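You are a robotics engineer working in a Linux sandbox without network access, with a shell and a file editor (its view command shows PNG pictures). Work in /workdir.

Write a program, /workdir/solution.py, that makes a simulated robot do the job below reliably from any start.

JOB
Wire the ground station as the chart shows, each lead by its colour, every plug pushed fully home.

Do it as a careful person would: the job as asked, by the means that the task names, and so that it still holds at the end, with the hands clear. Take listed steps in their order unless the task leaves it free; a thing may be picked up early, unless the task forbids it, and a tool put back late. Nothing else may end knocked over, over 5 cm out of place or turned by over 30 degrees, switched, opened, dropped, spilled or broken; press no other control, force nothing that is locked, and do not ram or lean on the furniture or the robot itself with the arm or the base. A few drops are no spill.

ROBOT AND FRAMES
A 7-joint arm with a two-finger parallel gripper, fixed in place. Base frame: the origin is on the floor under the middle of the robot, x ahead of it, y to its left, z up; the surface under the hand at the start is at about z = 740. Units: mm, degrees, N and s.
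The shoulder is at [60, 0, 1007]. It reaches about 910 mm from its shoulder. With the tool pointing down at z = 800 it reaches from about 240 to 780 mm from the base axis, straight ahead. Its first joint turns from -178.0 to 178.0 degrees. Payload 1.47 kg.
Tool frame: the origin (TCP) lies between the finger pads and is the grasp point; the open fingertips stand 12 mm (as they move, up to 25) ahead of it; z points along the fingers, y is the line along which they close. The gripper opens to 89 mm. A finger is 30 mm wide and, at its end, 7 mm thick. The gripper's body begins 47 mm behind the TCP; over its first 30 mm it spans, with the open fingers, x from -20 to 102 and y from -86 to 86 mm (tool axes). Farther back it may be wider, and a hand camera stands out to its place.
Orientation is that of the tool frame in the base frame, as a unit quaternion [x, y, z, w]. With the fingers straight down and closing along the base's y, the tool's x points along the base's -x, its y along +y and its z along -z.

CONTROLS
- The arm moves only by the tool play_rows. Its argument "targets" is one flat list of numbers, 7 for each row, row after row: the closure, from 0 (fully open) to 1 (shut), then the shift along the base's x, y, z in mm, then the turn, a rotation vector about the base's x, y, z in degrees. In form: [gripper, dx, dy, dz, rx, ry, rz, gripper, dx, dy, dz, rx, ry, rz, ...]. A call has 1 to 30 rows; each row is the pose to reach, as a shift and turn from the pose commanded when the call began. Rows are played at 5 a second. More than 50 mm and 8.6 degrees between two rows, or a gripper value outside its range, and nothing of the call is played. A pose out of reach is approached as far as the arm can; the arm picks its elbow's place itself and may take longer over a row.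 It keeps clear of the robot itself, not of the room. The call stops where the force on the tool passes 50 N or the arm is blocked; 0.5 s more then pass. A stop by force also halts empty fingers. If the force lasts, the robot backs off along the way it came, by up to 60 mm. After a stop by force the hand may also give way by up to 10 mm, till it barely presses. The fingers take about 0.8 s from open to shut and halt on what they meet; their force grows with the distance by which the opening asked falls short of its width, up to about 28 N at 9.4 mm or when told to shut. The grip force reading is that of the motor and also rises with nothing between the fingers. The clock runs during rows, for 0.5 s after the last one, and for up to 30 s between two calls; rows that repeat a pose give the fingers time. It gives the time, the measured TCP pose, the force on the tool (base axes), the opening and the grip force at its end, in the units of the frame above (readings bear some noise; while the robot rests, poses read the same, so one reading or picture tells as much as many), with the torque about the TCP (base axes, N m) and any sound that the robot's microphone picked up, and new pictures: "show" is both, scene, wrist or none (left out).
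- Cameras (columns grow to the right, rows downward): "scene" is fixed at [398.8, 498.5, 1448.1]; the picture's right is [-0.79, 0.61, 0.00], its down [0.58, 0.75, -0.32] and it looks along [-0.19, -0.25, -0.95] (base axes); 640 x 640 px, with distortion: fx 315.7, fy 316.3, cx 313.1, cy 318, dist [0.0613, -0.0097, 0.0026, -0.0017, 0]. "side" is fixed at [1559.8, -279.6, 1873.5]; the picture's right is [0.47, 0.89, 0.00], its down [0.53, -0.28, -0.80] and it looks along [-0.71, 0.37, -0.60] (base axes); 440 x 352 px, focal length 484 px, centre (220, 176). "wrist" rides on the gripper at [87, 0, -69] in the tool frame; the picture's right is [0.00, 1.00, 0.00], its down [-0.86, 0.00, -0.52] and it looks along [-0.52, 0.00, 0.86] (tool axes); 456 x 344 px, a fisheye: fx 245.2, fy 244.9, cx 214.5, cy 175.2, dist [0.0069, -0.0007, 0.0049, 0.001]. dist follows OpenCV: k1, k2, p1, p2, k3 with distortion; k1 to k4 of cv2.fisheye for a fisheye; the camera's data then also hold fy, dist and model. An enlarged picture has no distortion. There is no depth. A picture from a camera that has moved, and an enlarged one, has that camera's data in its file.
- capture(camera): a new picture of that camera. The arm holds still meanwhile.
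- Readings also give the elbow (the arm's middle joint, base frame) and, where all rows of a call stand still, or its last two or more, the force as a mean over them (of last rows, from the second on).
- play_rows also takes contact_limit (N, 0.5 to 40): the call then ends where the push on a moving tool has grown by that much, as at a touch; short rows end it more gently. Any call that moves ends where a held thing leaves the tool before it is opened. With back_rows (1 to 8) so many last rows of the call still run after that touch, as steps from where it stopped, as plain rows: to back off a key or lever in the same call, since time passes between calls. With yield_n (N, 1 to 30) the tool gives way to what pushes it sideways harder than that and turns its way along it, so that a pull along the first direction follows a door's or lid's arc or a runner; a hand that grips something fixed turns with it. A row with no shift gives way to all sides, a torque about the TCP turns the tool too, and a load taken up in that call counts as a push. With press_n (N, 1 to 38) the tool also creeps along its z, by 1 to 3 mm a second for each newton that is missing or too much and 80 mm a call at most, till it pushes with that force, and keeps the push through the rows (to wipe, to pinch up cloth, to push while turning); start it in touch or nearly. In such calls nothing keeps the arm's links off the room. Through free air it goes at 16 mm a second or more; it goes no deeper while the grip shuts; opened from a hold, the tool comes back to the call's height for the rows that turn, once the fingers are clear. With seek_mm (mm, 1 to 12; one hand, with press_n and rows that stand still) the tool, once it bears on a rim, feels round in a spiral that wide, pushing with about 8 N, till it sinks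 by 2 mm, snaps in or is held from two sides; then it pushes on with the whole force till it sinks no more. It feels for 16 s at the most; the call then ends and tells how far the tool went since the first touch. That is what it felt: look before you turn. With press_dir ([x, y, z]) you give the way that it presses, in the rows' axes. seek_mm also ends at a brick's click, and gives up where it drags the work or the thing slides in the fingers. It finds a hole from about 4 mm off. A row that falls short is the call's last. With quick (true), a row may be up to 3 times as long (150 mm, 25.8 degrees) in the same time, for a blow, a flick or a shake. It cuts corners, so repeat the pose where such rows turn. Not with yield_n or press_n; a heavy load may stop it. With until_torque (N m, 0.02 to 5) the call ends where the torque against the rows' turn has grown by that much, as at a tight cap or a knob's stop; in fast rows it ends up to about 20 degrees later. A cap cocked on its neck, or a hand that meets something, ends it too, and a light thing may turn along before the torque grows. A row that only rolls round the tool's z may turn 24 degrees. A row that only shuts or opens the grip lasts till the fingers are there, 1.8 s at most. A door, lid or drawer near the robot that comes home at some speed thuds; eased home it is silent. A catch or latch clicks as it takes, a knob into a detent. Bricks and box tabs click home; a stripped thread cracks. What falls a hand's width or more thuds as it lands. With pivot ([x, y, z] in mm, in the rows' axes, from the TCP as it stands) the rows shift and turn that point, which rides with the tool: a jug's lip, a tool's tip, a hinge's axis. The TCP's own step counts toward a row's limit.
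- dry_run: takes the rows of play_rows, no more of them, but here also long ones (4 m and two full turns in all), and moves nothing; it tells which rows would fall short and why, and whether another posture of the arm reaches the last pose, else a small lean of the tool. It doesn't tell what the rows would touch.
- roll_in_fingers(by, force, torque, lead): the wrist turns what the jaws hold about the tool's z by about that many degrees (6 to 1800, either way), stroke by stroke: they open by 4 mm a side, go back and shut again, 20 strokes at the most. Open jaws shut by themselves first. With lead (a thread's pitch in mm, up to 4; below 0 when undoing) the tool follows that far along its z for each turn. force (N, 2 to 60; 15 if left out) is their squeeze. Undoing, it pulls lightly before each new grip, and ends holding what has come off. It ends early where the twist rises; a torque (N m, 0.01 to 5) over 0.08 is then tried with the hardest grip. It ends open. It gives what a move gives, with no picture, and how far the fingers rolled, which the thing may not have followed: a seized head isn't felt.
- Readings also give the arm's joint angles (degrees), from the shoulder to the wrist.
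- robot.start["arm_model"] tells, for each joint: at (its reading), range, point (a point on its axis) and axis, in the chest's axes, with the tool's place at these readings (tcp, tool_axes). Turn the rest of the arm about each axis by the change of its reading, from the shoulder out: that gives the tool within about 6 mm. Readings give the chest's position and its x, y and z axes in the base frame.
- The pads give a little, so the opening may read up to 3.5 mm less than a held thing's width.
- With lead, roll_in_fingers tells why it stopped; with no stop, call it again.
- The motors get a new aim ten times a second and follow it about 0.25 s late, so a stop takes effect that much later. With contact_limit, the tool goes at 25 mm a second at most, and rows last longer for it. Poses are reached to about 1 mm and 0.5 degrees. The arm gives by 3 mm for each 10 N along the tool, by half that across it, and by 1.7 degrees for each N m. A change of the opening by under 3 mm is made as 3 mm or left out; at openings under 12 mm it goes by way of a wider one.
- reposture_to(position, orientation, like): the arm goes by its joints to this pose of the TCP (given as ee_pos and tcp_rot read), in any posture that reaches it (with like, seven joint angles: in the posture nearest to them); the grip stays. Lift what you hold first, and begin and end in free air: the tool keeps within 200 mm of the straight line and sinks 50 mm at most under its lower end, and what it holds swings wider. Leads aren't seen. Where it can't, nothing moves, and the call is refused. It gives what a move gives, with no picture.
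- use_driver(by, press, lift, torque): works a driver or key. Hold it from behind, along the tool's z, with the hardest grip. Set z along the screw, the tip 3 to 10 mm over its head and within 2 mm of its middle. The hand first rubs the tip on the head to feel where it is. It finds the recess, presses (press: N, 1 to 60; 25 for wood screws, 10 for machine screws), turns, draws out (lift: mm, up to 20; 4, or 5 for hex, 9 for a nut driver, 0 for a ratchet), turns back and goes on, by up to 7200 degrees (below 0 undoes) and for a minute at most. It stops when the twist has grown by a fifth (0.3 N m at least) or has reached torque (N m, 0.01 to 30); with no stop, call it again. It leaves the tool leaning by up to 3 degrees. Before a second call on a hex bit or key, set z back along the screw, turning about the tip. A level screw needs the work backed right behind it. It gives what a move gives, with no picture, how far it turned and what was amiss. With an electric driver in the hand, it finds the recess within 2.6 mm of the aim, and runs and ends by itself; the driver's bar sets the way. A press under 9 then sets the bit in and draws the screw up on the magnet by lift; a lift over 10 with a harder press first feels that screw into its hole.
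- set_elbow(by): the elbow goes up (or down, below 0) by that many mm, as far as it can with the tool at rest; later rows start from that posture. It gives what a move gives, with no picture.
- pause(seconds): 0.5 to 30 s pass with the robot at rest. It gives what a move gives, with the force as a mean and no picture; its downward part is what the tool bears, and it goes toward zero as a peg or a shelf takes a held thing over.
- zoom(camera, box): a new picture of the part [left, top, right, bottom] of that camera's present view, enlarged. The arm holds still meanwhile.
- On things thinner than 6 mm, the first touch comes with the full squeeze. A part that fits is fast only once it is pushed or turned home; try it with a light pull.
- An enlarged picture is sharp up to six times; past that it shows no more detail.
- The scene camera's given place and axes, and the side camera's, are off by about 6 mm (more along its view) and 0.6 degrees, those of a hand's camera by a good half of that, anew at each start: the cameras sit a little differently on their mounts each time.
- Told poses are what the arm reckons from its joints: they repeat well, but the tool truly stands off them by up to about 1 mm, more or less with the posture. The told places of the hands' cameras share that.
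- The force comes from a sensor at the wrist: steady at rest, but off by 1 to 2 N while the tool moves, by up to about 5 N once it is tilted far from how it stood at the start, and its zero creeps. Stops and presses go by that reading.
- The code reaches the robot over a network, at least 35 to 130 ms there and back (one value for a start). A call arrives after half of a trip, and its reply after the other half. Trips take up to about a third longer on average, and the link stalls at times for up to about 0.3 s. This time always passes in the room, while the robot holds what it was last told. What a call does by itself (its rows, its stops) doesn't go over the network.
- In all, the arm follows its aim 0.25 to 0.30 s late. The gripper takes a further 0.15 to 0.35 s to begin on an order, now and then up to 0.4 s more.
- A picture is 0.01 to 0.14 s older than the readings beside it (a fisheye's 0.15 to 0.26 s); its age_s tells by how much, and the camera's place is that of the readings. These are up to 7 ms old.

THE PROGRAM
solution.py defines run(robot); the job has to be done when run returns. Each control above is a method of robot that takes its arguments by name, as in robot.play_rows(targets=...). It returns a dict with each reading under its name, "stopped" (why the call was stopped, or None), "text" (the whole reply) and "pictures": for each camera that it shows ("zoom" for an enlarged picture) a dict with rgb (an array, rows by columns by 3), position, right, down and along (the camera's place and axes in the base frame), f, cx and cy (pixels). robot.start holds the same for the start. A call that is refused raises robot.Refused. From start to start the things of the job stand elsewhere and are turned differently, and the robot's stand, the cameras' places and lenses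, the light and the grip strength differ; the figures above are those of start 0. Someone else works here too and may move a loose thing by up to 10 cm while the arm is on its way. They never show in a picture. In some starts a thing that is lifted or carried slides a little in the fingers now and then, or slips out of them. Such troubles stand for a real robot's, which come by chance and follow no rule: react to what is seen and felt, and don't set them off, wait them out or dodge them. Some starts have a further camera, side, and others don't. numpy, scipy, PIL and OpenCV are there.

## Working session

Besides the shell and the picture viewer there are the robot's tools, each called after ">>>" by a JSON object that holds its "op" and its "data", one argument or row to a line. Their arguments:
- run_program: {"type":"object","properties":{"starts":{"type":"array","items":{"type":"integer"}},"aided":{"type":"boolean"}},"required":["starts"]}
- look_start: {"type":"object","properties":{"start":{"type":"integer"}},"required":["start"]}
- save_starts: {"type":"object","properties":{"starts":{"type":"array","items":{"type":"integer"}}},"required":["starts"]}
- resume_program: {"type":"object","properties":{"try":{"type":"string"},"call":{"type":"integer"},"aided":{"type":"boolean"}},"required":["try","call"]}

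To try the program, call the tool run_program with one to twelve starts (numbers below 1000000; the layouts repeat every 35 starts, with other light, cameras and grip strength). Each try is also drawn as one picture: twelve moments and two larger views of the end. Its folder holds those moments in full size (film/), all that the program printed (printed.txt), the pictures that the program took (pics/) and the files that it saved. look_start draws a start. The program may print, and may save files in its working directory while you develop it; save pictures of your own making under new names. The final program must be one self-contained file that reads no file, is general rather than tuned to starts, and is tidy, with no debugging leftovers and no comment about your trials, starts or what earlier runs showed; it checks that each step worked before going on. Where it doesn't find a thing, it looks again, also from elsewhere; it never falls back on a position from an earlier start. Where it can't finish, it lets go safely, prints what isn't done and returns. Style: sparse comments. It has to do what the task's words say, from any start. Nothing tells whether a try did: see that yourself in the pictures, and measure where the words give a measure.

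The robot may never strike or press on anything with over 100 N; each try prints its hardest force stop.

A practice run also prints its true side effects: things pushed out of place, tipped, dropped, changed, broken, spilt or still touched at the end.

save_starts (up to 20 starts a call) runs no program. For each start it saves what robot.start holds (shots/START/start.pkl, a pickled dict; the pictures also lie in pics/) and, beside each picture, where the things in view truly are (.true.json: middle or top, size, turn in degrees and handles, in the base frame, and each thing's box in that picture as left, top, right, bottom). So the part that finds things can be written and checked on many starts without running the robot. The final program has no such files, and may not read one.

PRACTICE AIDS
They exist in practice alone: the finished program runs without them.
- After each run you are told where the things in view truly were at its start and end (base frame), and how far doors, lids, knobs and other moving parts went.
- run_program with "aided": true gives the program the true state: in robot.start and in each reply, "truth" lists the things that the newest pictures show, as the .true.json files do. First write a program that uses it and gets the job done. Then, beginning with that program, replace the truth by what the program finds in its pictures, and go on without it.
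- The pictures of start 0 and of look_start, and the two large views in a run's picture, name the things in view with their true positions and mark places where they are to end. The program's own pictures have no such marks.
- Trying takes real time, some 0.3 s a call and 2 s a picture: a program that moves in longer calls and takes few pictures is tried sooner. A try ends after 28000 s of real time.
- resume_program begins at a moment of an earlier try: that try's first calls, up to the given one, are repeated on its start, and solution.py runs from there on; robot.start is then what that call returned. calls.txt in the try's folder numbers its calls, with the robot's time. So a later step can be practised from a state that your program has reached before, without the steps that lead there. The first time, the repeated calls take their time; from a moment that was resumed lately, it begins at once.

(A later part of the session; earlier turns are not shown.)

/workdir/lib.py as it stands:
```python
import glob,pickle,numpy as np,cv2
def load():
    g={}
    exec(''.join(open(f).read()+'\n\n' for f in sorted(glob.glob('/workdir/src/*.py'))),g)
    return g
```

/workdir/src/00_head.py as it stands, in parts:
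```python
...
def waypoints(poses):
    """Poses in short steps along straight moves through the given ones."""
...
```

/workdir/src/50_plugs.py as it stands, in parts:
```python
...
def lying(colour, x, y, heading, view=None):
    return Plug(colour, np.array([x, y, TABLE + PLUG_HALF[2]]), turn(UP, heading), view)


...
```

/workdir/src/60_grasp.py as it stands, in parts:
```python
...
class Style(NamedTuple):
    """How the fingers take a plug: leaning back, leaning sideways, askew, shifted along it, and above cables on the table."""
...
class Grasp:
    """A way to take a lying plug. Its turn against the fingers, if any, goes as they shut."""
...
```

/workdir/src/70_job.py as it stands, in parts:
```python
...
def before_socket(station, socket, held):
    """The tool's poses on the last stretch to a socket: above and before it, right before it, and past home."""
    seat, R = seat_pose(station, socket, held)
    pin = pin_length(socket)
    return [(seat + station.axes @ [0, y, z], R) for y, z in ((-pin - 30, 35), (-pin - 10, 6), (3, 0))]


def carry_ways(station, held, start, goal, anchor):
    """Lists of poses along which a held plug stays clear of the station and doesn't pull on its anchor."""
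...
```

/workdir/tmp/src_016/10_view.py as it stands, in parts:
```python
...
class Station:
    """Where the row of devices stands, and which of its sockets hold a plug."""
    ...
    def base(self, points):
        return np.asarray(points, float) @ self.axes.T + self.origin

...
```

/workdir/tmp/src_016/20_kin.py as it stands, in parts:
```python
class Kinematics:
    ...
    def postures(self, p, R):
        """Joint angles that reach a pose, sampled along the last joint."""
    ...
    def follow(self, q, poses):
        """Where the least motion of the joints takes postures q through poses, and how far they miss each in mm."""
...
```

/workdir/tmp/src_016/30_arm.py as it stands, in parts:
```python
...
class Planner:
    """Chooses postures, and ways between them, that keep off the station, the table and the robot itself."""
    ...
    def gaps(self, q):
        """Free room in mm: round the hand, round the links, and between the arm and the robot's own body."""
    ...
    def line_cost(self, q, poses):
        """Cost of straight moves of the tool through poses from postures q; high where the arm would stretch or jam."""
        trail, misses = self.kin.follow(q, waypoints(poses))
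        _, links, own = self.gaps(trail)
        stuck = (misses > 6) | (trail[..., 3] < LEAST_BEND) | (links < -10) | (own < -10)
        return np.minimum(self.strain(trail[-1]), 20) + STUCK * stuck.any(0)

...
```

```bash
cd /workdir && grep -n "refused\| rp \|===\|TROUBLE" runs/018_start28/trace.txt | sed -n 75,175p | cut -c1-175; python3 - <<'P'
import pickle
s=pickle.load(open('/workdir/shots/28/start.pkl','rb')) if __import__('os').path.exists('/workdir/shots/28/start.pkl') else None
print(s and s['arm_model']['range'], s and s['joint angles'], s and s['ee_pos'])
P
```

```text
512:   #380 635s rp [-150.1 -185.4  270.1] [120 -37 -17 145 -17  57  22] dq 4  
516:   #384 639s rp [ 290.2 -185.3  270.3] [ 65   3 -28 110  16  60 -60] dq 3  
523:. === next blue 2
524:   #388 643s rp [-143.1 -144.6  156.7] [ 88  -8   4 139  14  50 -97] dq 2  
527:   #390 646s rp [ 40.  -25.2 188.2] [ 76   1  -2 132  27  23 -73] dq 9  
528:   #391 648s rp [-208.  -144.9   93.5] [ 87   0  15 143  17  36 -87] dq 22  
571:   #423 706s rp [-150.4 -186.   270.1] [120 -37 -17 146 -17  57  22] dq 4  
575:   #427 709s rp [ 289.9 -185.5  270.5] [ 64   3 -26 110  15  59 -59] dq 1  
581:. === next orange 8
582:   #431 714s rp [ 335.  -105.3  156.1] [ 59  27 -14  95  -1  51  47] dq 1  
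585:   #433 716s rp [ 390.6 -105.    93.9] [ 78  39 -35 105 -51  23 104] dq 0  
630:   #466 771s rp [ 289.6 -185.5  270.4] [  50   38  -29   61 -149  -79  114] dq 2  
634:   #470 774s rp [122.1  64.  479. ] [ 79   2 -20 102 -98  -9  81] dq 10  
635:   #471 777s rp [-151.2 -186.6  269.9] [120 -37 -17 145 -17  57  22] dq 4  
641:. === next red 3
642:   #475 782s rp [268.5  -7.6 292.2] [ 32  12  32 109 105  -1 -29] dq 2  
643:   #476 785s rp [-216.5 -261.2  159. ] [ 60  34  70 114 153 -73 -23] dq 1  
645:   #478 789s rp [173.5 -72.1 225. ] [ 40   2  32 131  93 -11  39] dq 8  
646:   #479 791s rp [-182.  -312.2  168.1] [ 96 -40  -1 161  18  66 118] dq 4  
648:   #481 797s rp [-110.9 -625.6  612.7] [-55 -26  20 113 -73 166 -87] dq 242  
649:   refused reposture_to it found no way there; nothing moved [-58. 175. 853.] [102. -48.  58. 167.   8.  59. 108.]
650:   #482 801s rp [-266.1 -785.3  268.6] [-113  -17   -5  126   -8   93  -57] dq 3  
651:   #483 804s rp [-591.3 -677.4  169. ] [-130   -1  -35  138   74   20  -44] dq 9  
652:   refused reposture_to it found no way there; nothing moved [-58. 175. 853.] [-156.   14.  -46.  143.  157.  -52.  -36.]
653:   refused reposture_to it found no way there; nothing moved [-58. 175. 853.] [-156.   14.  -46.  143.  157.  -52.  -36.]
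654:   #484 806s rp [-536.4 -356.1  163. ] [-141    5  -46  134  119  -17  -42] dq 2  
655:   refused reposture_to it found no way there; nothing moved [-58. 175. 853.] [-156.   14.  -46.  143.  157.  -52.  -36.]
656:   refused reposture_to it found no way there; nothing moved [-68. 209. 857.] [-156.   19.  -50.  139.  156.  -50.  -18.]
657:   refused reposture_to it found no way there; nothing moved [-68. 209. 857.] [-147.   24.  -62.  138.  163.  -48.  -26.]
658:   refused reposture_to it found no way there; nothing moved [-68. 209. 857.] [-167.   15.  -37.  140.  151.  -52.  -12.]
659:   #485 808s rp [-499.1 -295.   146.6] [-155   13  -42  125  140  -22  -35] dq 4  
660:   refused reposture_to it found no way there; nothing moved [-68. 209. 857.] [-156.   19.  -50.  139.  156.  -50.  -18.]
661:   refused reposture_to it found no way there; nothing moved [-68. 209. 857.] [-156.   19.  -50.  139.  156.  -50.  -18.]
662:   refused reposture_to it found no way there; nothing moved [-68. 209. 857.] [-147.   24.  -62.  138.  163.  -48.  -26.]
663:   refused reposture_to it found no way there; nothing moved [-68. 209. 857.] [-167.   15.  -37.  140.  151.  -52.  -12.]
664:   #486 810s rp [-392.2 -304.4  142.5] [-150   16  -46  128  144  -41  -23] dq 3  
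665:   refused reposture_to it found no way there; nothing moved [-68. 209. 857.] [-156.   19.  -50.  139.  156.  -50.  -18.]
666:   refused reposture_to it found no way there; nothing moved [-68. 209. 857.] [-156.   19.  -50.  139.  156.  -50.  -18.]
667:   refused reposture_to it found no way there; nothing moved [-68. 209. 857.] [-147.   24.  -62.  138.  163.  -48.  -26.]
668:   refused reposture_to it found no way there; nothing moved [-68. 209. 857.] [-167.   15.  -37.  140.  151.  -52.  -12.]
669:   #487 811s rp [-325.5 -295.   129.8] [-154   30  -44  127  148  -50  -23] dq 1  
670:   refused reposture_to it found no way there; nothing moved [-68. 209. 857.] [-156.   19.  -50.  139.  156.  -50.  -18.]
671:   #488 814s rp [-551.  -255.9  161.9] [-124   42  -81  134   75   16   38] dq 1  
672:   refused reposture_to it found no way there; nothing moved [-61. 183. 853.] [ -97.   51. -110.  160.   18.   65.  108.]
673:   #489 816s rp [-413.6 -268.7  146.5] [-110   59  -94  146   39   37   55] dq 1  
674:   refused reposture_to it found no way there; nothing moved [-61. 183. 853.] [ -97.   51. -110.  160.   18.   65.  108.]
675:   refused reposture_to it found no way there; nothing moved [-61. 183. 853.] [ -97.   51. -110.  160.   18.   65.  108.]
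676:   #490 818s rp [-393.4 -340.6  133.1] [ -99   48 -102  147   26   51   78] dq 0  
677:   refused reposture_to it found no way there; nothing moved [-61. 183. 853.] [ -97.   51. -110.  160.   18.   65.  108.]
678:   refused reposture_to it found no way there; nothing moved [-60. 191. 896.] [-116.   59. -107.  148.   22.   83.   84.]
679:   refused reposture_to it found no way there; nothing moved [-60. 191. 896.] [-110.   47. -111.  148.   13.   80.   95.]
680:   #491 820s rp [-391.4 -271.5  159.9] [-117   48 -100  138   27   55   80] dq 1  
681:   refused reposture_to it found no way there; nothing moved [-60. 191. 896.] [-116.   59. -107.  148.   22.   83.   84.]
682:   refused reposture_to it found no way there; nothing moved [-60. 191. 896.] [-116.   59. -107.  148.   22.   83.   84.]
683:   refused reposture_to it found no way there; nothing moved [-60. 191. 896.] [-110.   47. -111.  148.   13.   80.   95.]
684:   #492 821s rp [-396.3 -247.5  148.1] [-128   49  -88  129   15   58   78] dq 0  
685:   refused reposture_to it found no way there; nothing moved [-60. 191. 896.] [-110.   47. -111.  148.   13.   80.   95.]
686:   refused reposture_to it found no way there; nothing moved [-60. 191. 896.] [-116.   59. -107.  148.   22.   83.   84.]
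687:   refused reposture_to it found no way there; nothing moved [-60. 191. 896.] [-110.   47. -111.  148.   13.   80.   95.]
688:   #493 823s rp [-328.7 -298.9  151.6] [-119   49  -96  136   15   69   81] dq 1  
689:   refused reposture_to it found no way there; nothing moved [-60. 191. 896.] [-116.   59. -107.  148.   22.   83.   84.]
690:   #494 825s rp [-395.  -379.8  165.6] [-96  45 -86 138 -11  67  58] dq 1  
691:   refused reposture_to it found no way there; nothing moved [-50. 186. 896.] [ -98.   53. -116.  156.   13.   75.   84.]
692:   #495 826s rp [-296.4 -489.2  186.8] [-72  46 -86 142  -6  92  80] dq 1  
693:   refused reposture_to it found no way there; nothing moved [-50. 186. 896.] [ -98.   53. -116.  156.   13.   75.   84.]
694:   refused reposture_to it found no way there; nothing moved [-145.  141.  915.] [-87.  48. -96. 145.  -3.  78.  91.]
695:   refused reposture_to it found no way there; nothing moved [-97. 130. 920.] [ -85.   48. -101.  148.   -1.   85.   82.]
696:   #496 828s rp [-302.6 -490.1  140.2] [-77  46 -98 145  12  85  83] dq 1  
697:   refused reposture_to it found no way there; nothing moved [-50. 186. 896.] [ -98.   53. -116.  156.   13.   75.   84.]
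698:   #497 831s rp [-729.8 -408.6  293. ] [-120   31  -70  120   46   -4   69] dq 0  
699:   refused reposture_to it found no way there; nothing moved [-81. 269. 907.] [-150.   15.  -56.  138.  139.  -53.   -1.]
700:   refused reposture_to it found no way there; nothing moved [-81. 269. 907.] [-150.   15.  -56.  138.  139.  -53.   -1.]
701:   refused reposture_to it found no way there; nothing moved [-81. 269. 907.] [-140.   21.  -69.  137.  147.  -49.  -10.]
702:   refused reposture_to it found no way there; nothing moved [-81. 269. 907.] [-162.   11.  -42.  139.  135.  -55.    4.]
703:   #498 833s rp [-465.8 -298.8  147.2] [-135   23  -48  140  102  -33   37] dq 2  
704:   refused reposture_to it found no way there; nothing moved [-81. 269. 907.] [-150.   15.  -56.  138.  139.  -53.   -1.]
705:   #499 835s rp [-463.9 -265.6  197.1] [-138   21  -55  126  126  -37   18] dq 1  
706:   refused reposture_to it found no way there; nothing moved [-81. 269. 907.] [-150.   15.  -56.  138.  139.  -53.   -1.]
707:   #500 838s rp [-553.3 -183.9  139.3] [-145   42  -72  123   72   25   32] dq 1  
708:   refused reposture_to it found no way there; nothing moved [-70. 212. 961.] [-134.   54. -107.  130.   16.  100.   71.]
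709:   refused reposture_to it found no way there; nothing moved [-70. 212. 961.] [-134.   54. -107.  130.   16.  100.   71.]
710:   #501 840s rp [-581.6 -198.4  184. ] [-146   45  -78  111   46   45   46] dq 1  
711:   refused reposture_to it found no way there; nothing moved [-70. 212. 961.] [-134.   54. -107.  130.   16.  100.   71.]
712:   refused reposture_to it found no way there; nothing moved [-70. 212. 961.] [-134.   54. -107.  130.   16.  100.   71.]
713:   #502 841s rp [-402.5 -344.6  153.7] [-132   39  -88  121   25   85   69] dq 1  
714:   refused reposture_to it found no way there; nothing moved [-70. 212. 961.] [-134.   54. -107.  130.   16.  100.   71.]
715:   refused reposture_to it found no way there; nothing moved [-85. 246. 951.] [-137.   54. -108.  129.   22.   94.   89.]
716:   refused reposture_to it found no way there; nothing moved [-85. 246. 951.] [-143.   68. -108.  128.   30.  100.   78.]
717:   #503 843s rp [-352.6 -312.   176.9] [-133   47  -96  123   26   88   82] dq 1  
718:   refused reposture_to it found no way there; nothing moved [-85. 246. 951.] [-137.   54. -108.  129.   22.   94.   89.]
719:   refused reposture_to it found no way there; nothing moved [-85. 246. 951.] [-137.   54. -108.  129.   22.   94.   89.]
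720:   refused reposture_to it found no way there; nothing moved [-85. 246. 951.] [-143.   68. -108.  128.   30.  100.   78.]
721:   #504 844s rp [-340.3 -344.   192.3] [-135   54  -96  119   26  102   70] dq 2  
722:   refused reposture_to it found no way there; nothing moved [-85. 246. 951.] [-137.   54. -108.  129.   22.   94.   89.]
723:   refused reposture_to it found no way there; nothing moved [-85. 246. 951.] [-137.   54. -108.  129.   22.   94.   89.]
724:   refused reposture_to it found no way there; nothing moved [-85. 246. 951.] [-143.   68. -108.  128.   30.  100.   78.]
725:   #505 846s rp [-328.5 -354.4  193.6] [-137   54  -98  120   28  106   80] dq 0  
726:   refused reposture_to it found no way there; nothing moved [-85. 246. 951.] [-137.   54. -108.  129.   22.   94.   89.]
727:   refused reposture_to it found no way there; nothing moved [-79. 212. 965.] [-136.   54. -109.  128.   20.  103.   70.]
728:   refused reposture_to it found no way there; nothing moved [-79. 212. 965.] [-142.   68. -109.  127.   26.  108.   59.]
729:   #506 847s rp [-424.6 -482.5  183.9] [-138   42  -79  110   37  116   74] dq 1  
[[-175.0, 175.0], [-116.0, 118.0], [-175.0, 175.0], [-3.0, 181.0], [-175.0, 175.0], [-95.0, 178.0], [-175.0, 175.0]] [45.8, -1.5, 0.4, 94.9, 0.0, 86.6, -133.8] [383.2, 337.7, 1111.3]
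```

```bash
cd /workdir && ls shots | head -50; grep -h -B1 "dq \(1[5-9]\|[2-9][0-9]\|[0-9][0-9][0-9]\)" runs/01[5678]*/trace.txt | grep " rp " | cut -c1-120; for d in runs/01[678]*; do grep -h "^. rings" $d/trace.txt | tail -1 | cut -c1-80; done
```

```text
0
1
10
11
12
13
14
15
16
17
18
19
2
20
21
22
23
24
25
26
27
28
29
3
30
31
32
33
34
4
5
6
7
8
9
   #561 925s rp [  72.  -205.6   90.9] [ 80   0 -23 142   0  38 -94] dq 34  
   #351 587s rp [225.2 -94.7  93.7] [-79   2  29 143   4  26 -19] dq 17  
   #452 725s rp [ -84.3 -114.7  146.1] [ 49  -1  28 133  14  49 -97] dq 18  
   #152 242s rp [-46.  -56.6  97.8] [ -70   -2   28  143   29   44 -116] dq 18  
   #71 109s rp [ 151.4 -183.7  156.9] [ 47   1   6 130 -12  44  61] dq 16  
   #501 819s rp [-75.3 -96.1 152.9] [  68    2   10  127    5   52 -105] dq 20  
   #110 177s rp [ -16.2 -162.4   93.2] [  47   -1   10  142   11   46 -135] dq 33  
   #187 302s rp [ -10.  -126.5   90.7] [ 49   2  13 140  -1  38 -99] dq 24  
   #503 824s rp [  43.3 -150.7  156.5] [  51   -2   -1  131   11   56 -122] dq 15  
   #505 826s rp [ -19.5 -134.2   93.2] [  55    1    4  140   14   42 -115] dq 24  
   #2 6s rp [-70.4 -89.6 177.3] [129  -1 -31 133 -42  37 -95] dq 23  
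   #472 806s rp [ 291.1 -185.8  269.8] [ 54   2  -8 112  13  57 -50] dq 16  
   #32 51s rp [ -77.6 -171.2   92.6] [  54   -3   21  144   15   43 -122] dq 18  
   #118 187s rp [ 34.6 -25.7 209. ] [ 57   0  16 135  45  10  13] dq 17  
   #516 862s rp [-74.3 -95.  153.1] [  79    2   -1  127    6   52 -106] dq 16  
   #222 376s rp [ 289.8 -186.5  270.4] [-46  -1 -27 113  15  64 -79] dq 15  
   #457 786s rp [ 289.3 -185.1  270.1] [-39  -1 -33 113  15  64 -78] dq 21  
   #30 49s rp [  -6.4 -156.    93.2] [  54    1    2  140   11   46 -134] dq 17  
   #12 20s rp [198.4 -68.2 178.6] [ 76   2 -27 131  50  33  66] dq 18  
   #75 117s rp [ -66.8 -145.6   97.2] [  86    2  -12  138   14   44 -120] dq 16  
   #224 369s rp [-24.1 -78.6  92.9] [ -17    1  -25  139   11   47 -140] dq 47  
   #118 186s rp [-440.9  129.3  417.7] [ 95  41   9  72 -74 -42  87] dq 65  
   #119 189s rp [-275.    79.2  131.1] [ 48  47  52 117 -52  -6   6] dq 50 the force on the tool passed its limit at 50 
   #390 646s rp [ 40.  -25.2 188.2] [ 76   1  -2 132  27  23 -73] dq 9  
   #391 648s rp [-208.  -144.9   93.5] [ 87   0  15 143  17  36 -87] dq 22  
   #481 797s rp [-110.9 -625.6  612.7] [-55 -26  20 113 -73 166 -87] dq 242  
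   #543 908s rp [-136.2 -312.7  380.9] [ 92 -75   3 150   4  75 129] dq 5  
   #544 909s rp [-176.4 -384.3  419.7] [122 -86  27 151 -22  85 145] dq 24  
. rings 29 29 0.21 [ 439.5 -259.7  740. ] -0.06 [ 1.4  0.6 -4.   0.1 -0.2 -0.1]
. rings 29 29 0.4 [209.5 539.1 740. ] 90.13 [-1.9  3.5 -6.6  0.2  0.2  0. ]
. rings 29 29 0.41 [210.6 540.5 740. ] 90.14 [ 1.4 -2.  -0.2  0.2  0.4 -0.1]
. rings 29 29 0.35 [259.4 488.5 740. ] 90.08 [ 0.5 -2.8 -0.3 -0.1  0.5  0.3]
. rings 29 29 0.33 [210.4 539.7 740. ] 89.96 [ 2.  -1.3  4.8 -0.2 -0.  -0.2]
. rings 29 29 0.36 [258.3 490.  740. ] 90.14 [-1.8  1.1  4.6  0.4 -0.1  0.3]
. rings 29 27 0.45 [208.7 539.8 740. ] 89.87 [ 3.9  0.2  0.5 -0.1 -0.  -0.2]
. rings 29 29 0.52 [110.  588.9 740. ] 89.87 [-1.   0.8  6.3  0.5 -0.2  0.3]
. rings 29 29 0.3 [ 440.2 -260.6  740. ] -0.13 [ 5.  -2.   4.4 -0.1 -0.7 -0. ]
. rings 29 28 0.2 [209.6 540.6 740. ] 90.03 [ 3.8  2.3 -4.7 -0.3 -0.2  0. ]
. rings 29 29 0.3 [259.4 490.1 740. ] 90.05 [-2.  -1.4 -1.3  0.2 -0.2  0.4]
. rings 29 29 0.36 [210.4 489.4 740. ] 89.93 [ 3.9  0.8 -2.3  0.2  0.   0.1]
. rings 29 22 1.06 [207.6 539.9 740. ] 90.17 [ 2.4  3.   2.2 -0.5  0.1  0.1]
. rings 29 29 0.24 [ 440.  -160.5  740. ] 0.06 [-2.6  1.3 -0.5 -0.1  0.  -0.1]
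. rings 29 29 0.28 [259.1 489.4 740. ] 89.96 [ -2.5  -0.3 -11.3   0.3  -0.   -0.
. rings 29 27 0.35 [159.7 488.4 740. ] 90.0 [-0.9  0.3 -0.1  0.2 -0.1  0.2]
. rings 29 29 0.25 [209.4 539.6 740. ] 90.07 [-3.  -0.8  5.2  0.3  0.  -0.1]
. rings 29 29 0.24 [ 439.9 -260.8  740. ] -0.01 [ 1.4 -2.4  3.2 -0.3  0.1  0. ]
. rings 29 29 0.21 [ 439.6 -260.2  740. ] -0.16 [-1.6 -0.1  3.9  0.3  0.  -0.1]
. rings 29 29 0.37 [160.1 539.8 740. ] 89.99 [-1.4  0.4 -3.4 -0.1 -0.1 -0.3]
```

```bash
cd /workdir && ls shots/28/pics shots/24/pics shots/29/pics; ls runs/018_start28 runs/018_start28/film; cat layouts.py; python3 layouts.py 2>/dev/null | head -80
```

```text
shots/24/pics:
000_scene.json
000_scene.png
000_scene.true.json
000_side.json
000_side.png
000_side.true.json
000_wrist.json
000_wrist.png
000_wrist.true.json

shots/28/pics:
000_scene.json
000_scene.png
000_scene.true.json
000_side.json
000_side.png
000_side.true.json
000_wrist.json
000_wrist.png
000_wrist.true.json

shots/29/pics:
000_scene.json
000_scene.png
000_scene.true.json
000_side.json
000_side.png
000_side.true.json
000_wrist.json
000_wrist.png
000_wrist.true.json
runs/018_start28:
calls.txt
film
film.png
log.pkl
pics
printed.txt
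solution.py
trace.txt

runs/018_start28/film:
00_0s.png
01_48s.png
02_86s.png
03_136s.png
04_194s.png
05_281s.png
06_432s.png
07_604s.png
08_789s.png
09_926s.png
10_1085s.png
11_1261s.png
import pickle,json,glob,numpy as np
res=pickle.load(open('/workdir/tmp/coarse.pkl','rb'))
def layout(s):
    p,yaw=res[s%35]; p=np.array(p,float)
    if yaw==0: p=np.array([439,round((p[1]+11)/50)*50-11.])
    else: p=np.array([round((p[0]-11)/50)*50+11.,round((p[1]-492)/50)*50+492.])
    th={}
    for f in glob.glob(f'/workdir/shots/{s}/pics/*.true.json'):
        for t in json.load(open(f))['things']:
            if 'plug' in t['name']: th[(t['name'],tuple(t['centre']))]=t
    return p,yaw,list(th.values())
if __name__=='__main__':
  for s in range(35):
    p,yaw,th=layout(s); n=np.array([np.cos(np.radians(yaw)),np.sin(np.radians(yaw))]); u=np.array([n[1],-n[0]])
    out=[]
    for c in 'red yellow blue orange purple'.split():
        q=sorted([(int((t['centre'][:2]-p)@u),int(-(t['centre'][:2]-p)@n)) for t in th if c in t['name']])
        out.append(c[0]+'%d,%d %d,%d'%(*q[0],*q[1]))
    P=np.array([t['centre'][:2] for t in th]); D=np.linalg.norm(P[:,None]-P[None],axis=2)+999*np.eye(10)
    print(s,p.astype(int),' '.join(out),'dmin',int(D.min()))
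0 [311 492] r-288,77 196,41 y-217,185 272,218 b-294,154 191,138 o-60,77 424,79 p-197,42 292,53 dmin 77
1 [ 439 -261] r-189,184 295,211 y-116,119 371,142 b-286,175 198,133 o-72,62 413,95 p-248,58 242,37 dmin 63
2 [211 542] r-198,171 287,191 y-76,167 412,153 b-306,82 176,137 o-105,195 364,95 p-252,134 219,56 dmin 40
3 [111 542] r-186,210 299,206 y-12,42 476,17 b-277,-2 199,79 o-110,113 375,103 p-254,112 223,20 dmin 63
4 [ 439 -111] r-213,200 272,198 y-73,156 417,163 b-295,26 179,128 o-82,30 403,54 p-219,146 250,69 dmin 54
5 [261 492] r-213,187 271,214 y-15,24 460,139 b-139,167 345,144 o-96,58 388,60 p-256,24 231,67 dmin 76
6 [211 542] r-248,211 238,209 y-15,41 459,154 b-201,108 284,129 o-104,105 374,92 p-257,58 232,50 dmin 75
7 [211 542] r-309,136 177,126 y-47,181 442,171 b-290,51 196,62 o-86,97 399,118 p-217,27 272,36 dmin 66
8 [211 492] r-214,174 271,199 y-63,174 425,193 b-112,40 373,66 o-128,103 354,124 p-219,132 267,92 dmin 42
9 [261 492] r-211,209 274,216 y-27,165 458,114 b-184,111 299,160 o-100,103 385,87 p-233,43 254,53 dmin 61
10 [211 542] r-198,178 286,216 y-17,160 468,101 b-304,116 176,170 o-68,44 417,29 p-209,94 281,92 dmin 84
11 [111 592] r-271,205 215,213 y-116,186 371,147 b-258,139 227,147 o-123,120 361,115 p-182,48 308,34 dmin 33
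12 [ 439 -261] r-265,193 220,210 y-61,183 427,192 b-166,158 319,140 o-76,52 404,127 p-209,35 281,54 dmin 68
13 [211 542] r-206,204 280,200 y-121,186 368,167 b-279,28 207,38 o-25,97 457,44 p-211,108 275,44 dmin 68
14 [261 492] r-292,169 179,50 y-116,181 372,210 b-235,25 237,133 o-55,53 428,86 p-139,86 351,91 dmin 77
15 [161 492] r-271,87 212,102 y5,176 463,80 b-198,139 287,134 o-86,53 389,147 p-302,150 171,41 dmin 70
16 [211 492] r-268,140 211,61 y-127,184 361,151 b-308,184 175,135 o-180,113 305,120 p-105,35 385,33 dmin 59
17 [211 542] r-204,211 282,205 y-91,174 379,46 b-232,130 250,147 o-71,99 412,104 p-254,164 217,42 dmin 40
18 [161 592] r-236,179 248,220 y-46,158 442,134 b-330,128 148,49 o-170,167 315,190 p-229,95 260,81 dmin 67
19 [ 439 -161] r-187,204 299,196 y-71,182 419,173 b-310,195 172,133 o-113,33 369,97 p-318,121 168,55 dmin 74
20 [261 492] r-189,186 296,213 y-18,159 471,138 b-201,136 284,125 o-73,49 401,87 p-165,98 321,54 dmin 51
21 [161 492] r-324,140 159,147 y-62,219 423,158 b-283,66 203,57 o-173,48 312,45 p-160,98 330,95 dmin 51
22 [211 542] r-292,132 178,42 y-54,184 433,142 b-266,51 210,139 o-143,41 331,130 p-194,128 270,74 dmin 82
23 [211 542] r-287,135 190,218 y-137,219 351,202 b-311,188 171,153 o-214,196 263,116 p-231,159 251,82 dmin 36
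24 [ 439 -261] r-264,118 211,202 y-113,172 377,192 b-229,186 246,135 o-37,91 448,81 p-197,89 291,42 dmin 73
25 [ 439 -261] r-287,113 196,154 y-48,157 441,181 b-196,112 289,139 o-95,58 383,143 p-293,21 196,49 dmin 69
26 [ 439 -261] r-269,150 213,199 y-98,160 392,159 b-280,80 203,125 o-30,55 452,51 p-283,34 207,49 dmin 46
27 [161 592] r-229,219 257,206 y-80,184 407,144 b-88,39 397,57 o-176,25 310,28 p-260,35 228,81 dmin 84
28 [161 542] r-268,222 217,226 y-142,185 347,214 b-241,148 245,156 o-82,42 399,109 p-275,9 213,50 dmin 74
29 [311 492] r-245,177 239,212 y-9,181 471,93 b-275,93 208,41 o-116,125 358,41 p-150,73 332,153 dmin 61
30 [211 542] r-208,187 277,195 y-108,221 381,210 b-207,156 279,141 o-105,64 381,70 p-207,50 283,61 dmin 31
31 [ 439 -311] r-287,173 196,123 y-75,158 414,190 b-184,182 300,145 o-46,31 440,24 p-235,34 255,48 dmin 95
32 [161 542] r-248,203 238,193 y-13,125 475,98 b-271,141 197,27 o-67,47 418,31 p-217,49 270,71 dmin 66
33 [161 492] r-185,188 300,194 y-85,175 390,62 b-164,168 321,156 o-77,120 402,134 p-280,188 194,60 dmin 29
34 [211 592] r-286,204 199,223 y18,43 506,61 b-92,150 370,10 o-67,87 403,117 p-281,-4 207,22 dmin 68
```

View /workdir/runs/018_start28/film/08_789s.png

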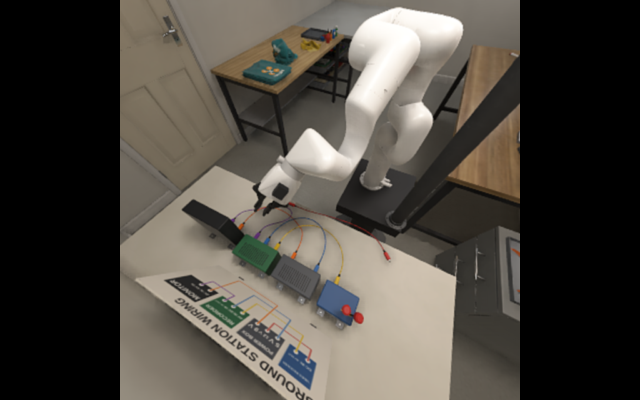

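View /workdir/shots/28/pics/000_side.png

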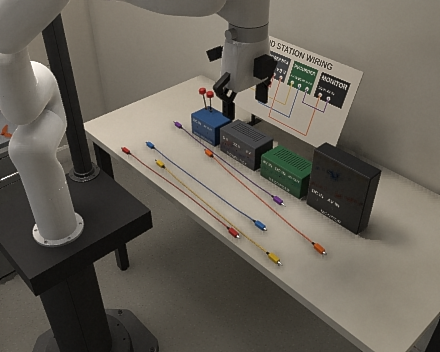

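View /workdir/shots/28/pics/000_scene.png

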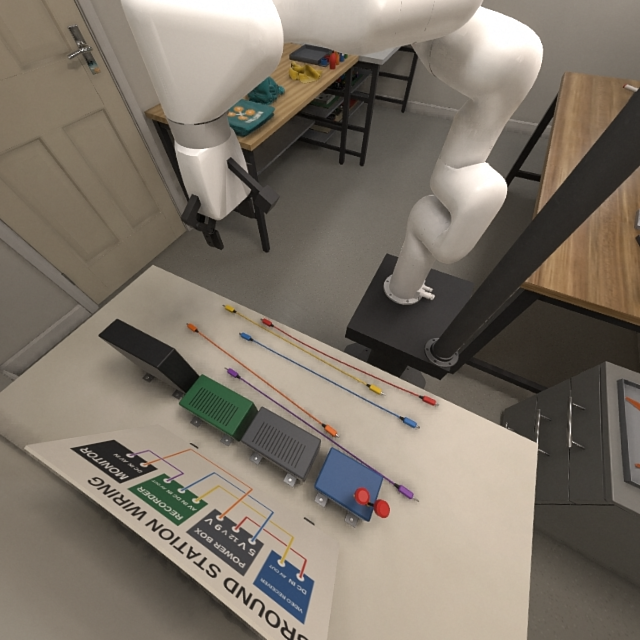

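```bash
cd /workdir && sed -n 150,215p runs/018_start28/trace.txt | cut -c1-230; grep -c "hover posture" runs/01[678]*/trace.txt | grep -v ":0"; grep -h "hover posture\|   dry" runs/01[678]*/trace.txt | cut -c1-220
```

```text
. === next red 0
   #114 179s rp [-193.8 -218.5  156.6] [140 -29 -39 152 -10  49 -69] dq 3  
   #115 pic
. close [-0.4  0.9  0. ] ((28, 0, 0, 0, 0), 0.2, 'clutter', 0.0, 'bite', 83)
   #116 182s rp [-58.4 -23.  281.3] [107 -14 -28 140 -71   4   4] dq 4  
   #117 184s rp [-251.9 -219.2   94.9] [ 104   16  -15  131 -132  -46   49] dq 1  
. hover posture won't do 0 [11.2 23.4 24.4]
   #118 186s rp [-440.9  129.3  417.7] [ 95  41   9  72 -74 -42  87] dq 65  
   #119 189s rp [-275.    79.2  131.1] [ 48  47  52 117 -52  -6   6] dq 50 the force on the tool passed its limit at 50 N (the readings are from after the stop); the commanded pose is now the measured one 
. TROUBLE the force on the tool passed its limit at 50 N (the readings are from after the stop); the commanded pose is now the measured one
   #120 194s rows [-274.5   80.1  250.4] [0.7, 0.3, 0.4] 22.0 [ 32  45  75 116 -45  10   3]  
   #121 197s rp [-153.7   30.6  307.7] [ 10  46  94 144  11 -37 -59] dq 4  
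   #122 200s rp [-150.  -185.   270.3] [  16   37  116  120  134  -72 -124] dq 2  
   #123 pic
   #124 pic
   #125 pic
   #126 206s rp [ 290.  -185.   270.4] [ 12  44  55  61 154 -78 147] dq 2  
   #127 pic
   #128 pic
   #129 pic
. survey #129 [1, 5] 8
. option purple 9 [211. -48.] -100 26.4 ((10, -8, 180, 0, 0), 3.4)
. option red 0 [-267. -219.] 95 27.9 ((28, 0, 0, 0, 0), 0.3)
. === next red 0
   #130 210s rp [-194.3 -218.5  156.6] [ 28  35  92 124 148 -56 137] dq 5  
   #131 pic
. close [-0.6  0.2  0. ] ((47, 0, 0, 0, 0), 0.7, 'clutter', 0.0, 'bite', 84)
   #132 215s rp [181.   28.8 304.3] [ 14  22  48 131 -16 -40 141] dq 3  
   #133 218s rp [-247.8 -218.7   94.3] [  42   34   41  130 -142  -41   45] dq 4  
. hover posture won't do 0 [12.5 14.6 32.2]
   #135 pic
. refine [-0.8  0.5  0. ] 0.2
   #136 220s rows [-248.  -218.1   76.9] [0.8, 0.5, 0.4] 18.8 [  43   37   40  129 -142  -39   44]  
   #137 222s rows [-248.1 -218.8   46.7] [0.9, 0.5, 0.5] 18.8 [  43   43   39  128 -145  -35   42]  
   #138 225s rows [-247.3 -218.8   28.1] [1.4, 0.9, 1.0] 19.2 [  44   46   37  127 -145  -34   40] stopped in row 12: touch 
. touch 0.08
   #139 226s rows [-247.6 -218.9   29.2] [0.8, 0.5, 0.1] 18.8 [  44   46   37  128 -145  -34   40]  
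   #140 228s rows [-247.7 -218.9   29.2] [0.84, 0.5, 0.27] 12.7 [  44   46   37  128 -145  -34   40]  
. opening 12.7
   #141 231s rows [-247.8 -219.6   74.2] [0.8, 0.8, -0.1] 12.7 [  42   37   40  130 -142  -39   43]  
   #142 pic
. hold [ 1.3 -0.2  0.4] [-0.2  0.1  0.  -0. ] raw [1.  1.3 1.4 1.5]
. no way to carry
   #144 233s rows [-247.6 -219.4   89. ] [0.7, 0.6, 0.0] 12.7 [  42   35   40  130 -142  -41   44]  
   #145 235s rows [-254.  -208.5   89.9] [0.4, 0.2, 0.6] 13.2 [  -9   69   79  165 -132   28   50]  
   #146 237s rows [-254.9 -209.7   58.7] [0.6, 0.5, 0.2] 13.2 [  -6   73   72  163 -141   30   52]  
. lay down at [-267.  -195.     6.5]
   #147 238s rows [-254.8 -209.5   31. ] [0.5, 0.5, 0.3] 13.2 [  -3   76   65  161 -148   32   52]  
   #148 240s rows [-254.8 -209.5   31. ] [0.44, 0.52, 0.32] 22.0 [  -3   76   65  161 -148   32   52]  
   #149 242s rows [-254.5 -209.6   55.5] [0.4, 0.2, 0.2] 22.0 [  -5   73   71  163 -142   30   52]  
   #150 251s rows [-254.7 -210.5  249.2] [0.8, 0.3, 0.2] 22.0 [ -69   26  160  148 -133  -28  102]  
   #151 254s rp [ -89.6 -123.4  147. ] [   4   -9   62  146 -105  -27   40] dq 1  
   #152 257s rp [-149.9 -185.7  270. ] [120 -37 -17 146 -17  57  22] dq 4  
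   #153 pic
   #154 pic
   #155 pic
   #156 260s rp [ 291.1 -185.8  271.6] [ 65   3 -28 110  15  59 -60] dq 2  
   #157 pic
   #158 pic
   #159 pic
. survey #159 [1, 5] 8
. option purple 9 [211. -47.] -99 27.5 ((10, -8, 180, 0, 0), 3.4)
. option orange 4 [-81. -41.] 81 28.6 ((47, -8, -12, 0, 0), 5.7)
. === next purple 9
   #160 265s rp [137.7 -74.9 155.8] [ 81  12 -15 116  -8  48  71] dq 1  
   #161 pic
runs/017_start10/trace.txt:1
runs/018_start24/trace.txt:1
runs/018_start28/trace.txt:2
. hover posture won't do 0 [3.6 3.8 4. ]
. hover posture won't do 0 [6.4 6.9 7.6]
. hover posture won't do 0 [11.2 23.4 24.4]
. hover posture won't do 0 [12.5 14.6 32.2]
```

```bash
cd /workdir && cat > tmp/t20.py <<'P'
import sys; sys.path.insert(0,'/workdir')
from lib import *
G=load(); G['trace']=lambda *a:None; G['keep']=lambda *a,**k:None; globals().update({k:v for k,v in G.items() if not k.startswith('__')})
np.set_printoptions(precision=1,suppress=True,linewidth=200)
start=pickle.load(open('/workdir/shots/28/start.pkl','rb'))
P=Planner(start); st=P.station=Station(160,540,90)
plug=lying('red',*st.base([-267,-219,0])[:2],185)
for tilt in (10,28,47):
    g=Grasp(plug,Style(tilt,0,0,0,0))
    last=before_socket(st,0,g.held)
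    onward=next(carry_ways(st,g.held,(g.hover,g.R),last[0],None),[])+last
    goals,costs=P.postures(g.hover,g.R)
    ahead=[(g.p-3*g.up,g.R),(g.hover,g.R)]
    a=P.line_cost(goals,ahead[::-1]); b=P.line_cost(goals,ahead[1:]+onward)
    print(tilt)
    for q,c,x,y in list(zip(goals,costs,a,b))[:12]:
        trail,m=P.kin.follow(q[None],waypoints(ahead[1:]+onward))
        gp=P.gaps(trail)
        print(q.round(),round(c,1),round(x,1),round(y,1),np.round(P.gaps(q)),'end',trail[-1,0].round(),'miss',m.max().round(1),[x.min().round() for x in gp])
P
python3 tmp/t20.py
```

```text
10
[ 55.  31.  69. 123. 151. -44. 136.] 2.0 1.4 43.3 [ 36. 222.  26.] end [103.  42.  -6.  82. 175. -47. 175.] miss 69.8 [np.float64(-11.0), np.float64(78.0), np.float64(-8.0)]
[ 50.  39.  79. 125. 139. -49. 148.] 2.7 1.9 43.3 [ 36. 235.  23.] end [103.  42.  -6.  82. 175. -47. 175.] miss 69.8 [np.float64(-11.0), np.float64(78.0), np.float64(-8.0)]
[  7.  39. 100. 150. -44.  44. -42.] 3.7 1.4 0.4 [ 36. 242.  24.] end [ 51.  29.  49. 122. -43.  34.  39.] miss 0.1 [np.float64(-10.0), np.float64(108.0), np.float64(24.0)]
[ 11.  53.  98. 149. -57.  54. -32.] 4.0 2.7 0.9 [ 36. 242.  36.] end [ 41.  37.  60. 121. -55.  41.  47.] miss 0.0 [np.float64(-10.0), np.float64(108.0), np.float64(35.0)]
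[-131.  -43.  -98.  125.  134.  -51.  152.] 4.4 6.0 50.0 [ 36. 240.  22.] end [ -79.  -41. -175.   85.  175.  -44.  175.] miss 87.8 [np.float64(6.0), np.float64(96.0), np.float64(-5.0)]
[ 62.  25.  57. 122. 163. -42. 124.] 4.5 1.4 43.3 [ 36. 211.  14.] end [103.  42.  -6.  82. 175. -47. 175.] miss 69.8 [np.float64(-11.0), np.float64(78.0), np.float64(-8.0)]
[ 47.  51.  88. 127. 126. -57. 160.] 4.9 5.1 43.3 [ 36. 242.  22.] end [103.  42.  -6.  82. 175. -47. 175.] miss 69.8 [np.float64(-11.0), np.float64(78.0), np.float64(-8.0)]
[-127.  -34. -107.  123.  147.  -46.  140.] 5.1 6.6 50.0 [ 36. 227.  25.] end [ -79.  -41. -175.   85.  175.  -44.  175.] miss 87.8 [np.float64(6.0), np.float64(96.0), np.float64(-5.0)]
[  3.  30. 105. 152. -31.  38. -50.] 5.4 1.2 0.3 [ 36. 242.  12.] end [ 55.  28.  45. 123. -39.  32.  37.] miss 1.9 [np.float64(-10.0), np.float64(108.0), np.float64(12.0)]
[-170.  -48.  -81.  149.  -52.   50.  -36.] 6.0 4.4 7.2 [ 36. 242.  32.] end [-135.  -34. -125.  122.  -50.   37.   44.] miss 0.0 [np.float64(-10.0), np.float64(108.0), np.float64(31.0)]
[ 14.  67.  98. 147. -66.  66. -26.] 6.5 6.0 2.3 [ 36. 242.  36.] end [ 33.  52.  73. 119. -70.  54.  54.] miss 0.0 [np.float64(-10.0), np.float64(108.0), np.float64(36.0)]
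[-133.  -57.  -89.  128.  120.  -61.  164.] 6.7 9.1 50.0 [ 36. 242.  22.] end [ -79.  -41. -175.   85.  175.  -44.  175.] miss 87.8 [np.float64(6.0), np.float64(96.0), np.float64(-5.0)]
28
[  93.   18.   -4.  128. -137.  -46.   52.] 0.7 0.6 32.2 [ 36. 171.  44.] end [ 121.   28.  -29.  111. -149.  -18.  162.] miss 0.8 [np.float64(1.0), np.float64(136.0), np.float64(-27.0)]
[  82.   18.    9.  127. -142.  -44.   56.] 0.7 0.7 34.5 [ 36. 169.  52.] end [ 119.   28.  -25.  110. -156.  -18.  168.] miss 8.6 [np.float64(1.0), np.float64(136.0), np.float64(-24.0)]
[ 106.   18.  -17.  129. -133.  -48.   47.] 0.8 0.6 30.8 [ 36. 174.  28.] end [ 126.   29.  -36.  113. -136.  -19.  149.] miss 0.6 [np.float64(1.0), np.float64(138.0), np.float64(-34.0)]
[  70.   19.   23.  127. -148.  -42.   62.] 0.8 0.9 34.9 [ 36. 167.  62.] end [ 119.   28.  -25.  110. -157.  -18.  169.] miss 24.6 [np.float64(1.0), np.float64(136.0), np.float64(-24.0)]
[  60.   22.   36.  126. -155.  -40.   70.] 1.3 1.7 34.9 [ 36. 166.  72.] end [ 119.   28.  -25.  110. -157.  -18.  169.] miss 29.4 [np.float64(1.0), np.float64(136.0), np.float64(-24.0)]
[ 155.  -14.  -52.  155.   31.   34. -108.] 2.2 32.8 30.0 [ 36. 225.  13.] end [115.  17. -19. 140. -24.  -4.  33.] miss 4.3 [np.float64(1.0), np.float64(148.0), np.float64(-13.0)]
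[ 142.  -11.  -39.  154.   37.   36. -112.] 2.3 30.3 30.1 [ 36. 225.  10.] end [113.  17. -18. 139. -31.  -4.  39.] miss 4.4 [np.float64(1.0), np.float64(148.0), np.float64(-16.0)]
[ 118.   20.  -31.  130. -128.  -51.   42.] 2.7 0.6 30.8 [ 36. 177.  10.] end [ 132.   31.  -45.  116. -121.  -21.  135.] miss 0.4 [np.float64(1.0), np.float64(141.0), np.float64(-47.0)]
[ 34.  45.  80. 126. 154. -40. 122.] 2.8 2.6 43.1 [ 36. 194.  72.] end [114.  28. -16. 108. 175. -18. 175.] miss 75.5 [np.float64(-8.0), np.float64(136.0), np.float64(-18.0)]
[ -2.  41.  97. 155. -25.  32. -67.] 3.0 1.3 48.9 [ 36. 225.  55.] end [-60. -18. 160. 141.   0.  -5.  12.] miss 1.5 [np.float64(1.0), np.float64(148.0), np.float64(-15.0)]
[ -4.  35. 100. 156. -13.  30. -76.] 3.2 1.2 48.9 [ 36. 225.  44.] end [-61. -18. 160. 141.  -5.  -5.  17.] miss 2.6 [np.float64(1.0), np.float64(148.0), np.float64(-12.0)]
[ -0.  49.  94. 154. -37.  36. -58.] 3.2 1.8 49.0 [ 36. 225.  65.] end [-59. -18. 160. 141.   6.  -5.   8.] miss 0.5 [np.float64(1.0), np.float64(148.0), np.float64(-19.0)]
47
[  91.   -1.    0.  150.   62.   56. -142.] 0.1 0.4 36.3 [ 36. 189.  39.] end [ 153.   27.  -48.  129.  173.   12. -146.] miss 44.0 [np.float64(1.0), np.float64(158.0), np.float64(-82.0)]
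[  91.   28.  -13.  131. -118.  -61.   22.] 0.5 1.1 30.0 [ 36. 146.  51.] end [113.  26.  -7. 148.  15. -40.   2.] miss 0.4 [np.float64(1.0), np.float64(110.0), np.float64(-33.0)]
[  77.   28.    2.  130. -123.  -56.   26.] 0.6 1.1 30.0 [ 36. 147.  81.] end [101.  26.   7. 147.  22. -42.  -7.] miss 0.5 [np.float64(1.0), np.float64(111.0), np.float64(-35.0)]
[  63.   29.   17.  129. -130.  -51.   32.] 0.7 1.4 30.1 [ 36. 144. 101.] end [ 88.  28.  21. 146.  28. -44. -17.] miss 0.6 [np.float64(1.0), np.float64(113.0), np.float64(-39.0)]
[  52.   32.   31.  128. -138.  -46.   40.] 0.9 1.8 30.2 [ 36. 142. 115.] end [ 78.  31.  33. 145.  33. -47. -25.] miss 0.6 [np.float64(1.0), np.float64(115.0), np.float64(-43.0)]
[  17.   -4.   74.  150.   64.   59. -144.] 1.3 0.7 36.6 [ 36. 189.  33.] end [  -5.  -47.  114.  133.  146.   21. -100.] miss 0.0 [np.float64(1.0), np.float64(158.0), np.float64(-93.0)]
[  42.   37.   44.  126. -148.  -42.   50.] 1.3 2.4 7.0 [ 36. 140. 119.] end [  16.   69.   79.  142. -138.   57.   92.] miss 0.6 [np.float64(1.0), np.float64(140.0), np.float64(20.0)]
[ 161.   -3.  -69.  151.   60.   53. -140.] 2.1 31.6 35.4 [ 36. 189.  44.] end [ 155.   29.  -50.  129.  170.   13. -142.] miss 47.9 [np.float64(1.0), np.float64(158.0), np.float64(-90.0)]
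[ 107.   31.  -30.  132. -111.  -68.   17.] 2.3 1.4 30.1 [ 36. 144.  12.] end [129.  28. -25. 149.   5. -39.  15.] miss 0.3 [np.float64(1.0), np.float64(112.0), np.float64(-44.0)]
[  -3.   39.   91.  155.   16.   31. -109.] 2.3 1.5 32.9 [ 36. 189.  77.] end [ 51.  55.  66. 140.  43. -64. -57.] miss 0.1 [np.float64(1.0), np.float64(136.0), np.float64(-48.0)]
[  -3.   32.   93.  154.   28.   34. -118.] 2.4 1.2 34.8 [ 36. 189.  72.] end [ 47.  63.  71. 139.  44. -69. -65.] miss 0.1 [np.float64(1.0), np.float64(143.0), np.float64(-45.0)]
[  -3.   45.   89.  156.    3.   30. -100.] 2.4 1.9 31.7 [ 36. 189.  83.] end [ 55.  48.  60. 141.  42. -59. -50.] miss 0.0 [np.float64(1.0), np.float64(130.0), np.float64(-49.0)]
```

```bash
cd /workdir && python3 rs.py runs/018_start19; grep -n -B22 -A14 "got caught" runs/018_start19/trace.txt | cut -c1-210; grep -h TROUBLE runs/01[5678]*/trace.txt | sed 's/red\|blue\|orange\|yellow\|purple/C/' | cut -c1-70 | sort | uniq -c | sort -rn
```

```text
== runs/018_start19 12
#29 orange 8 (47,0,0,0,0) c0.2/0.0 t-0.12 o12.8 !orange lead got caught or sl
#313 red 3 (10,0,0,0,4) c2.5/0.28 tug(4,([170,-214.]),([-145.,67]),([146.,-189])) t0.46 o3.3 TUG
#465 blue 2 (10,0,0,0,0) c0.3/0.0 t0.08 o12.8 IN real 1102 s, cpu 57 s, sim 888 s
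32-. option orange 8 [368. -97.] -97 22.4 ((47, 0, 0, 0, 0), 0.2)
33-. === next orange 8
34-   #30 51s rp [294.4 -96.9 155.9] [-43  12 -14 117  -4  43  36] dq 2  
35-   #31 pic
36-. close [ 1.1 -0.5  0. ] ((47, 0, 0, 0, 0), 0.2, 'clutter', 0.0, 'bite', 84)
37-   #32 54s rp [ 348.8 -145.3  264.9] [-70   5  19 117 -60  53  68] dq 3  
38-   #33 56s rp [351.  -95.2  93.9] [ -98   31   49  121 -102   48  121] dq 4  
39-   #35 pic
40-. refine [ 0.4 -0.6  0. ] 0.1
41-   #36 58s rows [352.2 -96.1  75.9] [1.5, -0.4, -1.3] 20.5 [ -97   33   47  121 -106   48  124]  
42-   #37 60s rows [351.5 -96.2  48.1] [1.5, -0.2, -1.3] 20.5 [ -95   37   44  120 -109   50  126]  
43-   #38 63s rows [352.3 -95.8  27.9] [1.3, -0.2, -0.9] 20.5 [ -93   40   43  119 -112   51  128] stopped in row 12: touch 
44-. touch -0.12
45-   #39 64s rows [352.4 -95.9  28.9] [1.5, -0.4, -1.3] 20.5 [ -93   40   43  119 -112   50  128]  
46-   #40 67s rows [352.5 -95.9  28.9] [1.48, -0.37, -1.36] 12.8 [ -93   40   43  119 -112   50  128]  
47-. opening 12.8
48-   #41 69s rows [352.1 -96.1  74.2] [1.3, -0.6, -1.7] 12.8 [ -96   33   45  121 -105   47  124]  
49-   #42 pic
50-. hold [-1.  -0.5  1.6] [-0.1  0.1 -0.1  0.1] raw [-1.3 -1.  -1.3 -1. ]
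51-   #44 72s rows [352.2 -96.4 112.6] [1.3, -0.4, -1.5] 12.8 [-99  28  48 122 -99  46 118]  
52-   #45 76s rows [302.4 -70.9 113.6] [-1.6, -2.0, 3.1] 13.2 [-101   49   36   88 -152  -42   82] stopped in row 14: touch 
53-. carry stopped stopped in row 14: the force on the tool changed by as much as was asked; the commanded pose now lies on the row's line, as far along as the tool got [-1.6 -2.   3.1]
54:. TROUBLE the orange lead got caught or slipped
55-   #46 80s rows [302.5 -71.8  31.4] [-1.8, -2.2, 3.2] 13.2 [-101   59   34   87 -151  -36   73]  
56-   #47 82s rows [303.  -71.5  31.2] [-1.68, -2.19, 3.21] 22.0 [-101   59   33   87 -151  -36   74]  
57-   #48 83s rows [302.2 -72.   54.7] [-1.6, -2.1, 3.0] 22.0 [-100   55   33   88 -150  -38   75]  
58-   #49 84s rows [303.1 -71.5  55.9] [-1.7, -2.1, 3.1] 22.0 [-100   55   33   88 -149  -38   75]  
59-   #50 93s rows [303.1 -70.8 249.7] [-1.9, -1.9, 2.8] 22.0 [ -95   37   29   78 -149  -57   94]  
60-   #51 95s rp [ 289.4 -185.9  269.9] [ -58   32  -29   70 -149  -80   92] dq 3  
61-   #52 pic
62-   #53 pic
63-   #54 pic
64-   #55 99s rp [-150.  -186.1  270.3] [ -82  -58   29  148 -142  -82  111] dq 2  
65-   #56 pic
66-   #57 pic
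67-   #58 pic
68-. survey #58 [] 10
     20 . TROUBLE something is in the way of the fingers
     12 . TROUBLE the fingers didn't shut on what they were to take
      9 . TROUBLE the cable can't be taken there
      7 . TROUBLE the C plug is no longer there
      4 . TROUBLE the C lead got caught or slipped
      2 . TROUBLE the plug didn't come up
      2 . TROUBLE no place to look from
      1 . TROUBLE the force on the tool passed its limit at 50 N (the readings
      1 . TROUBLE the C plug has moved
```

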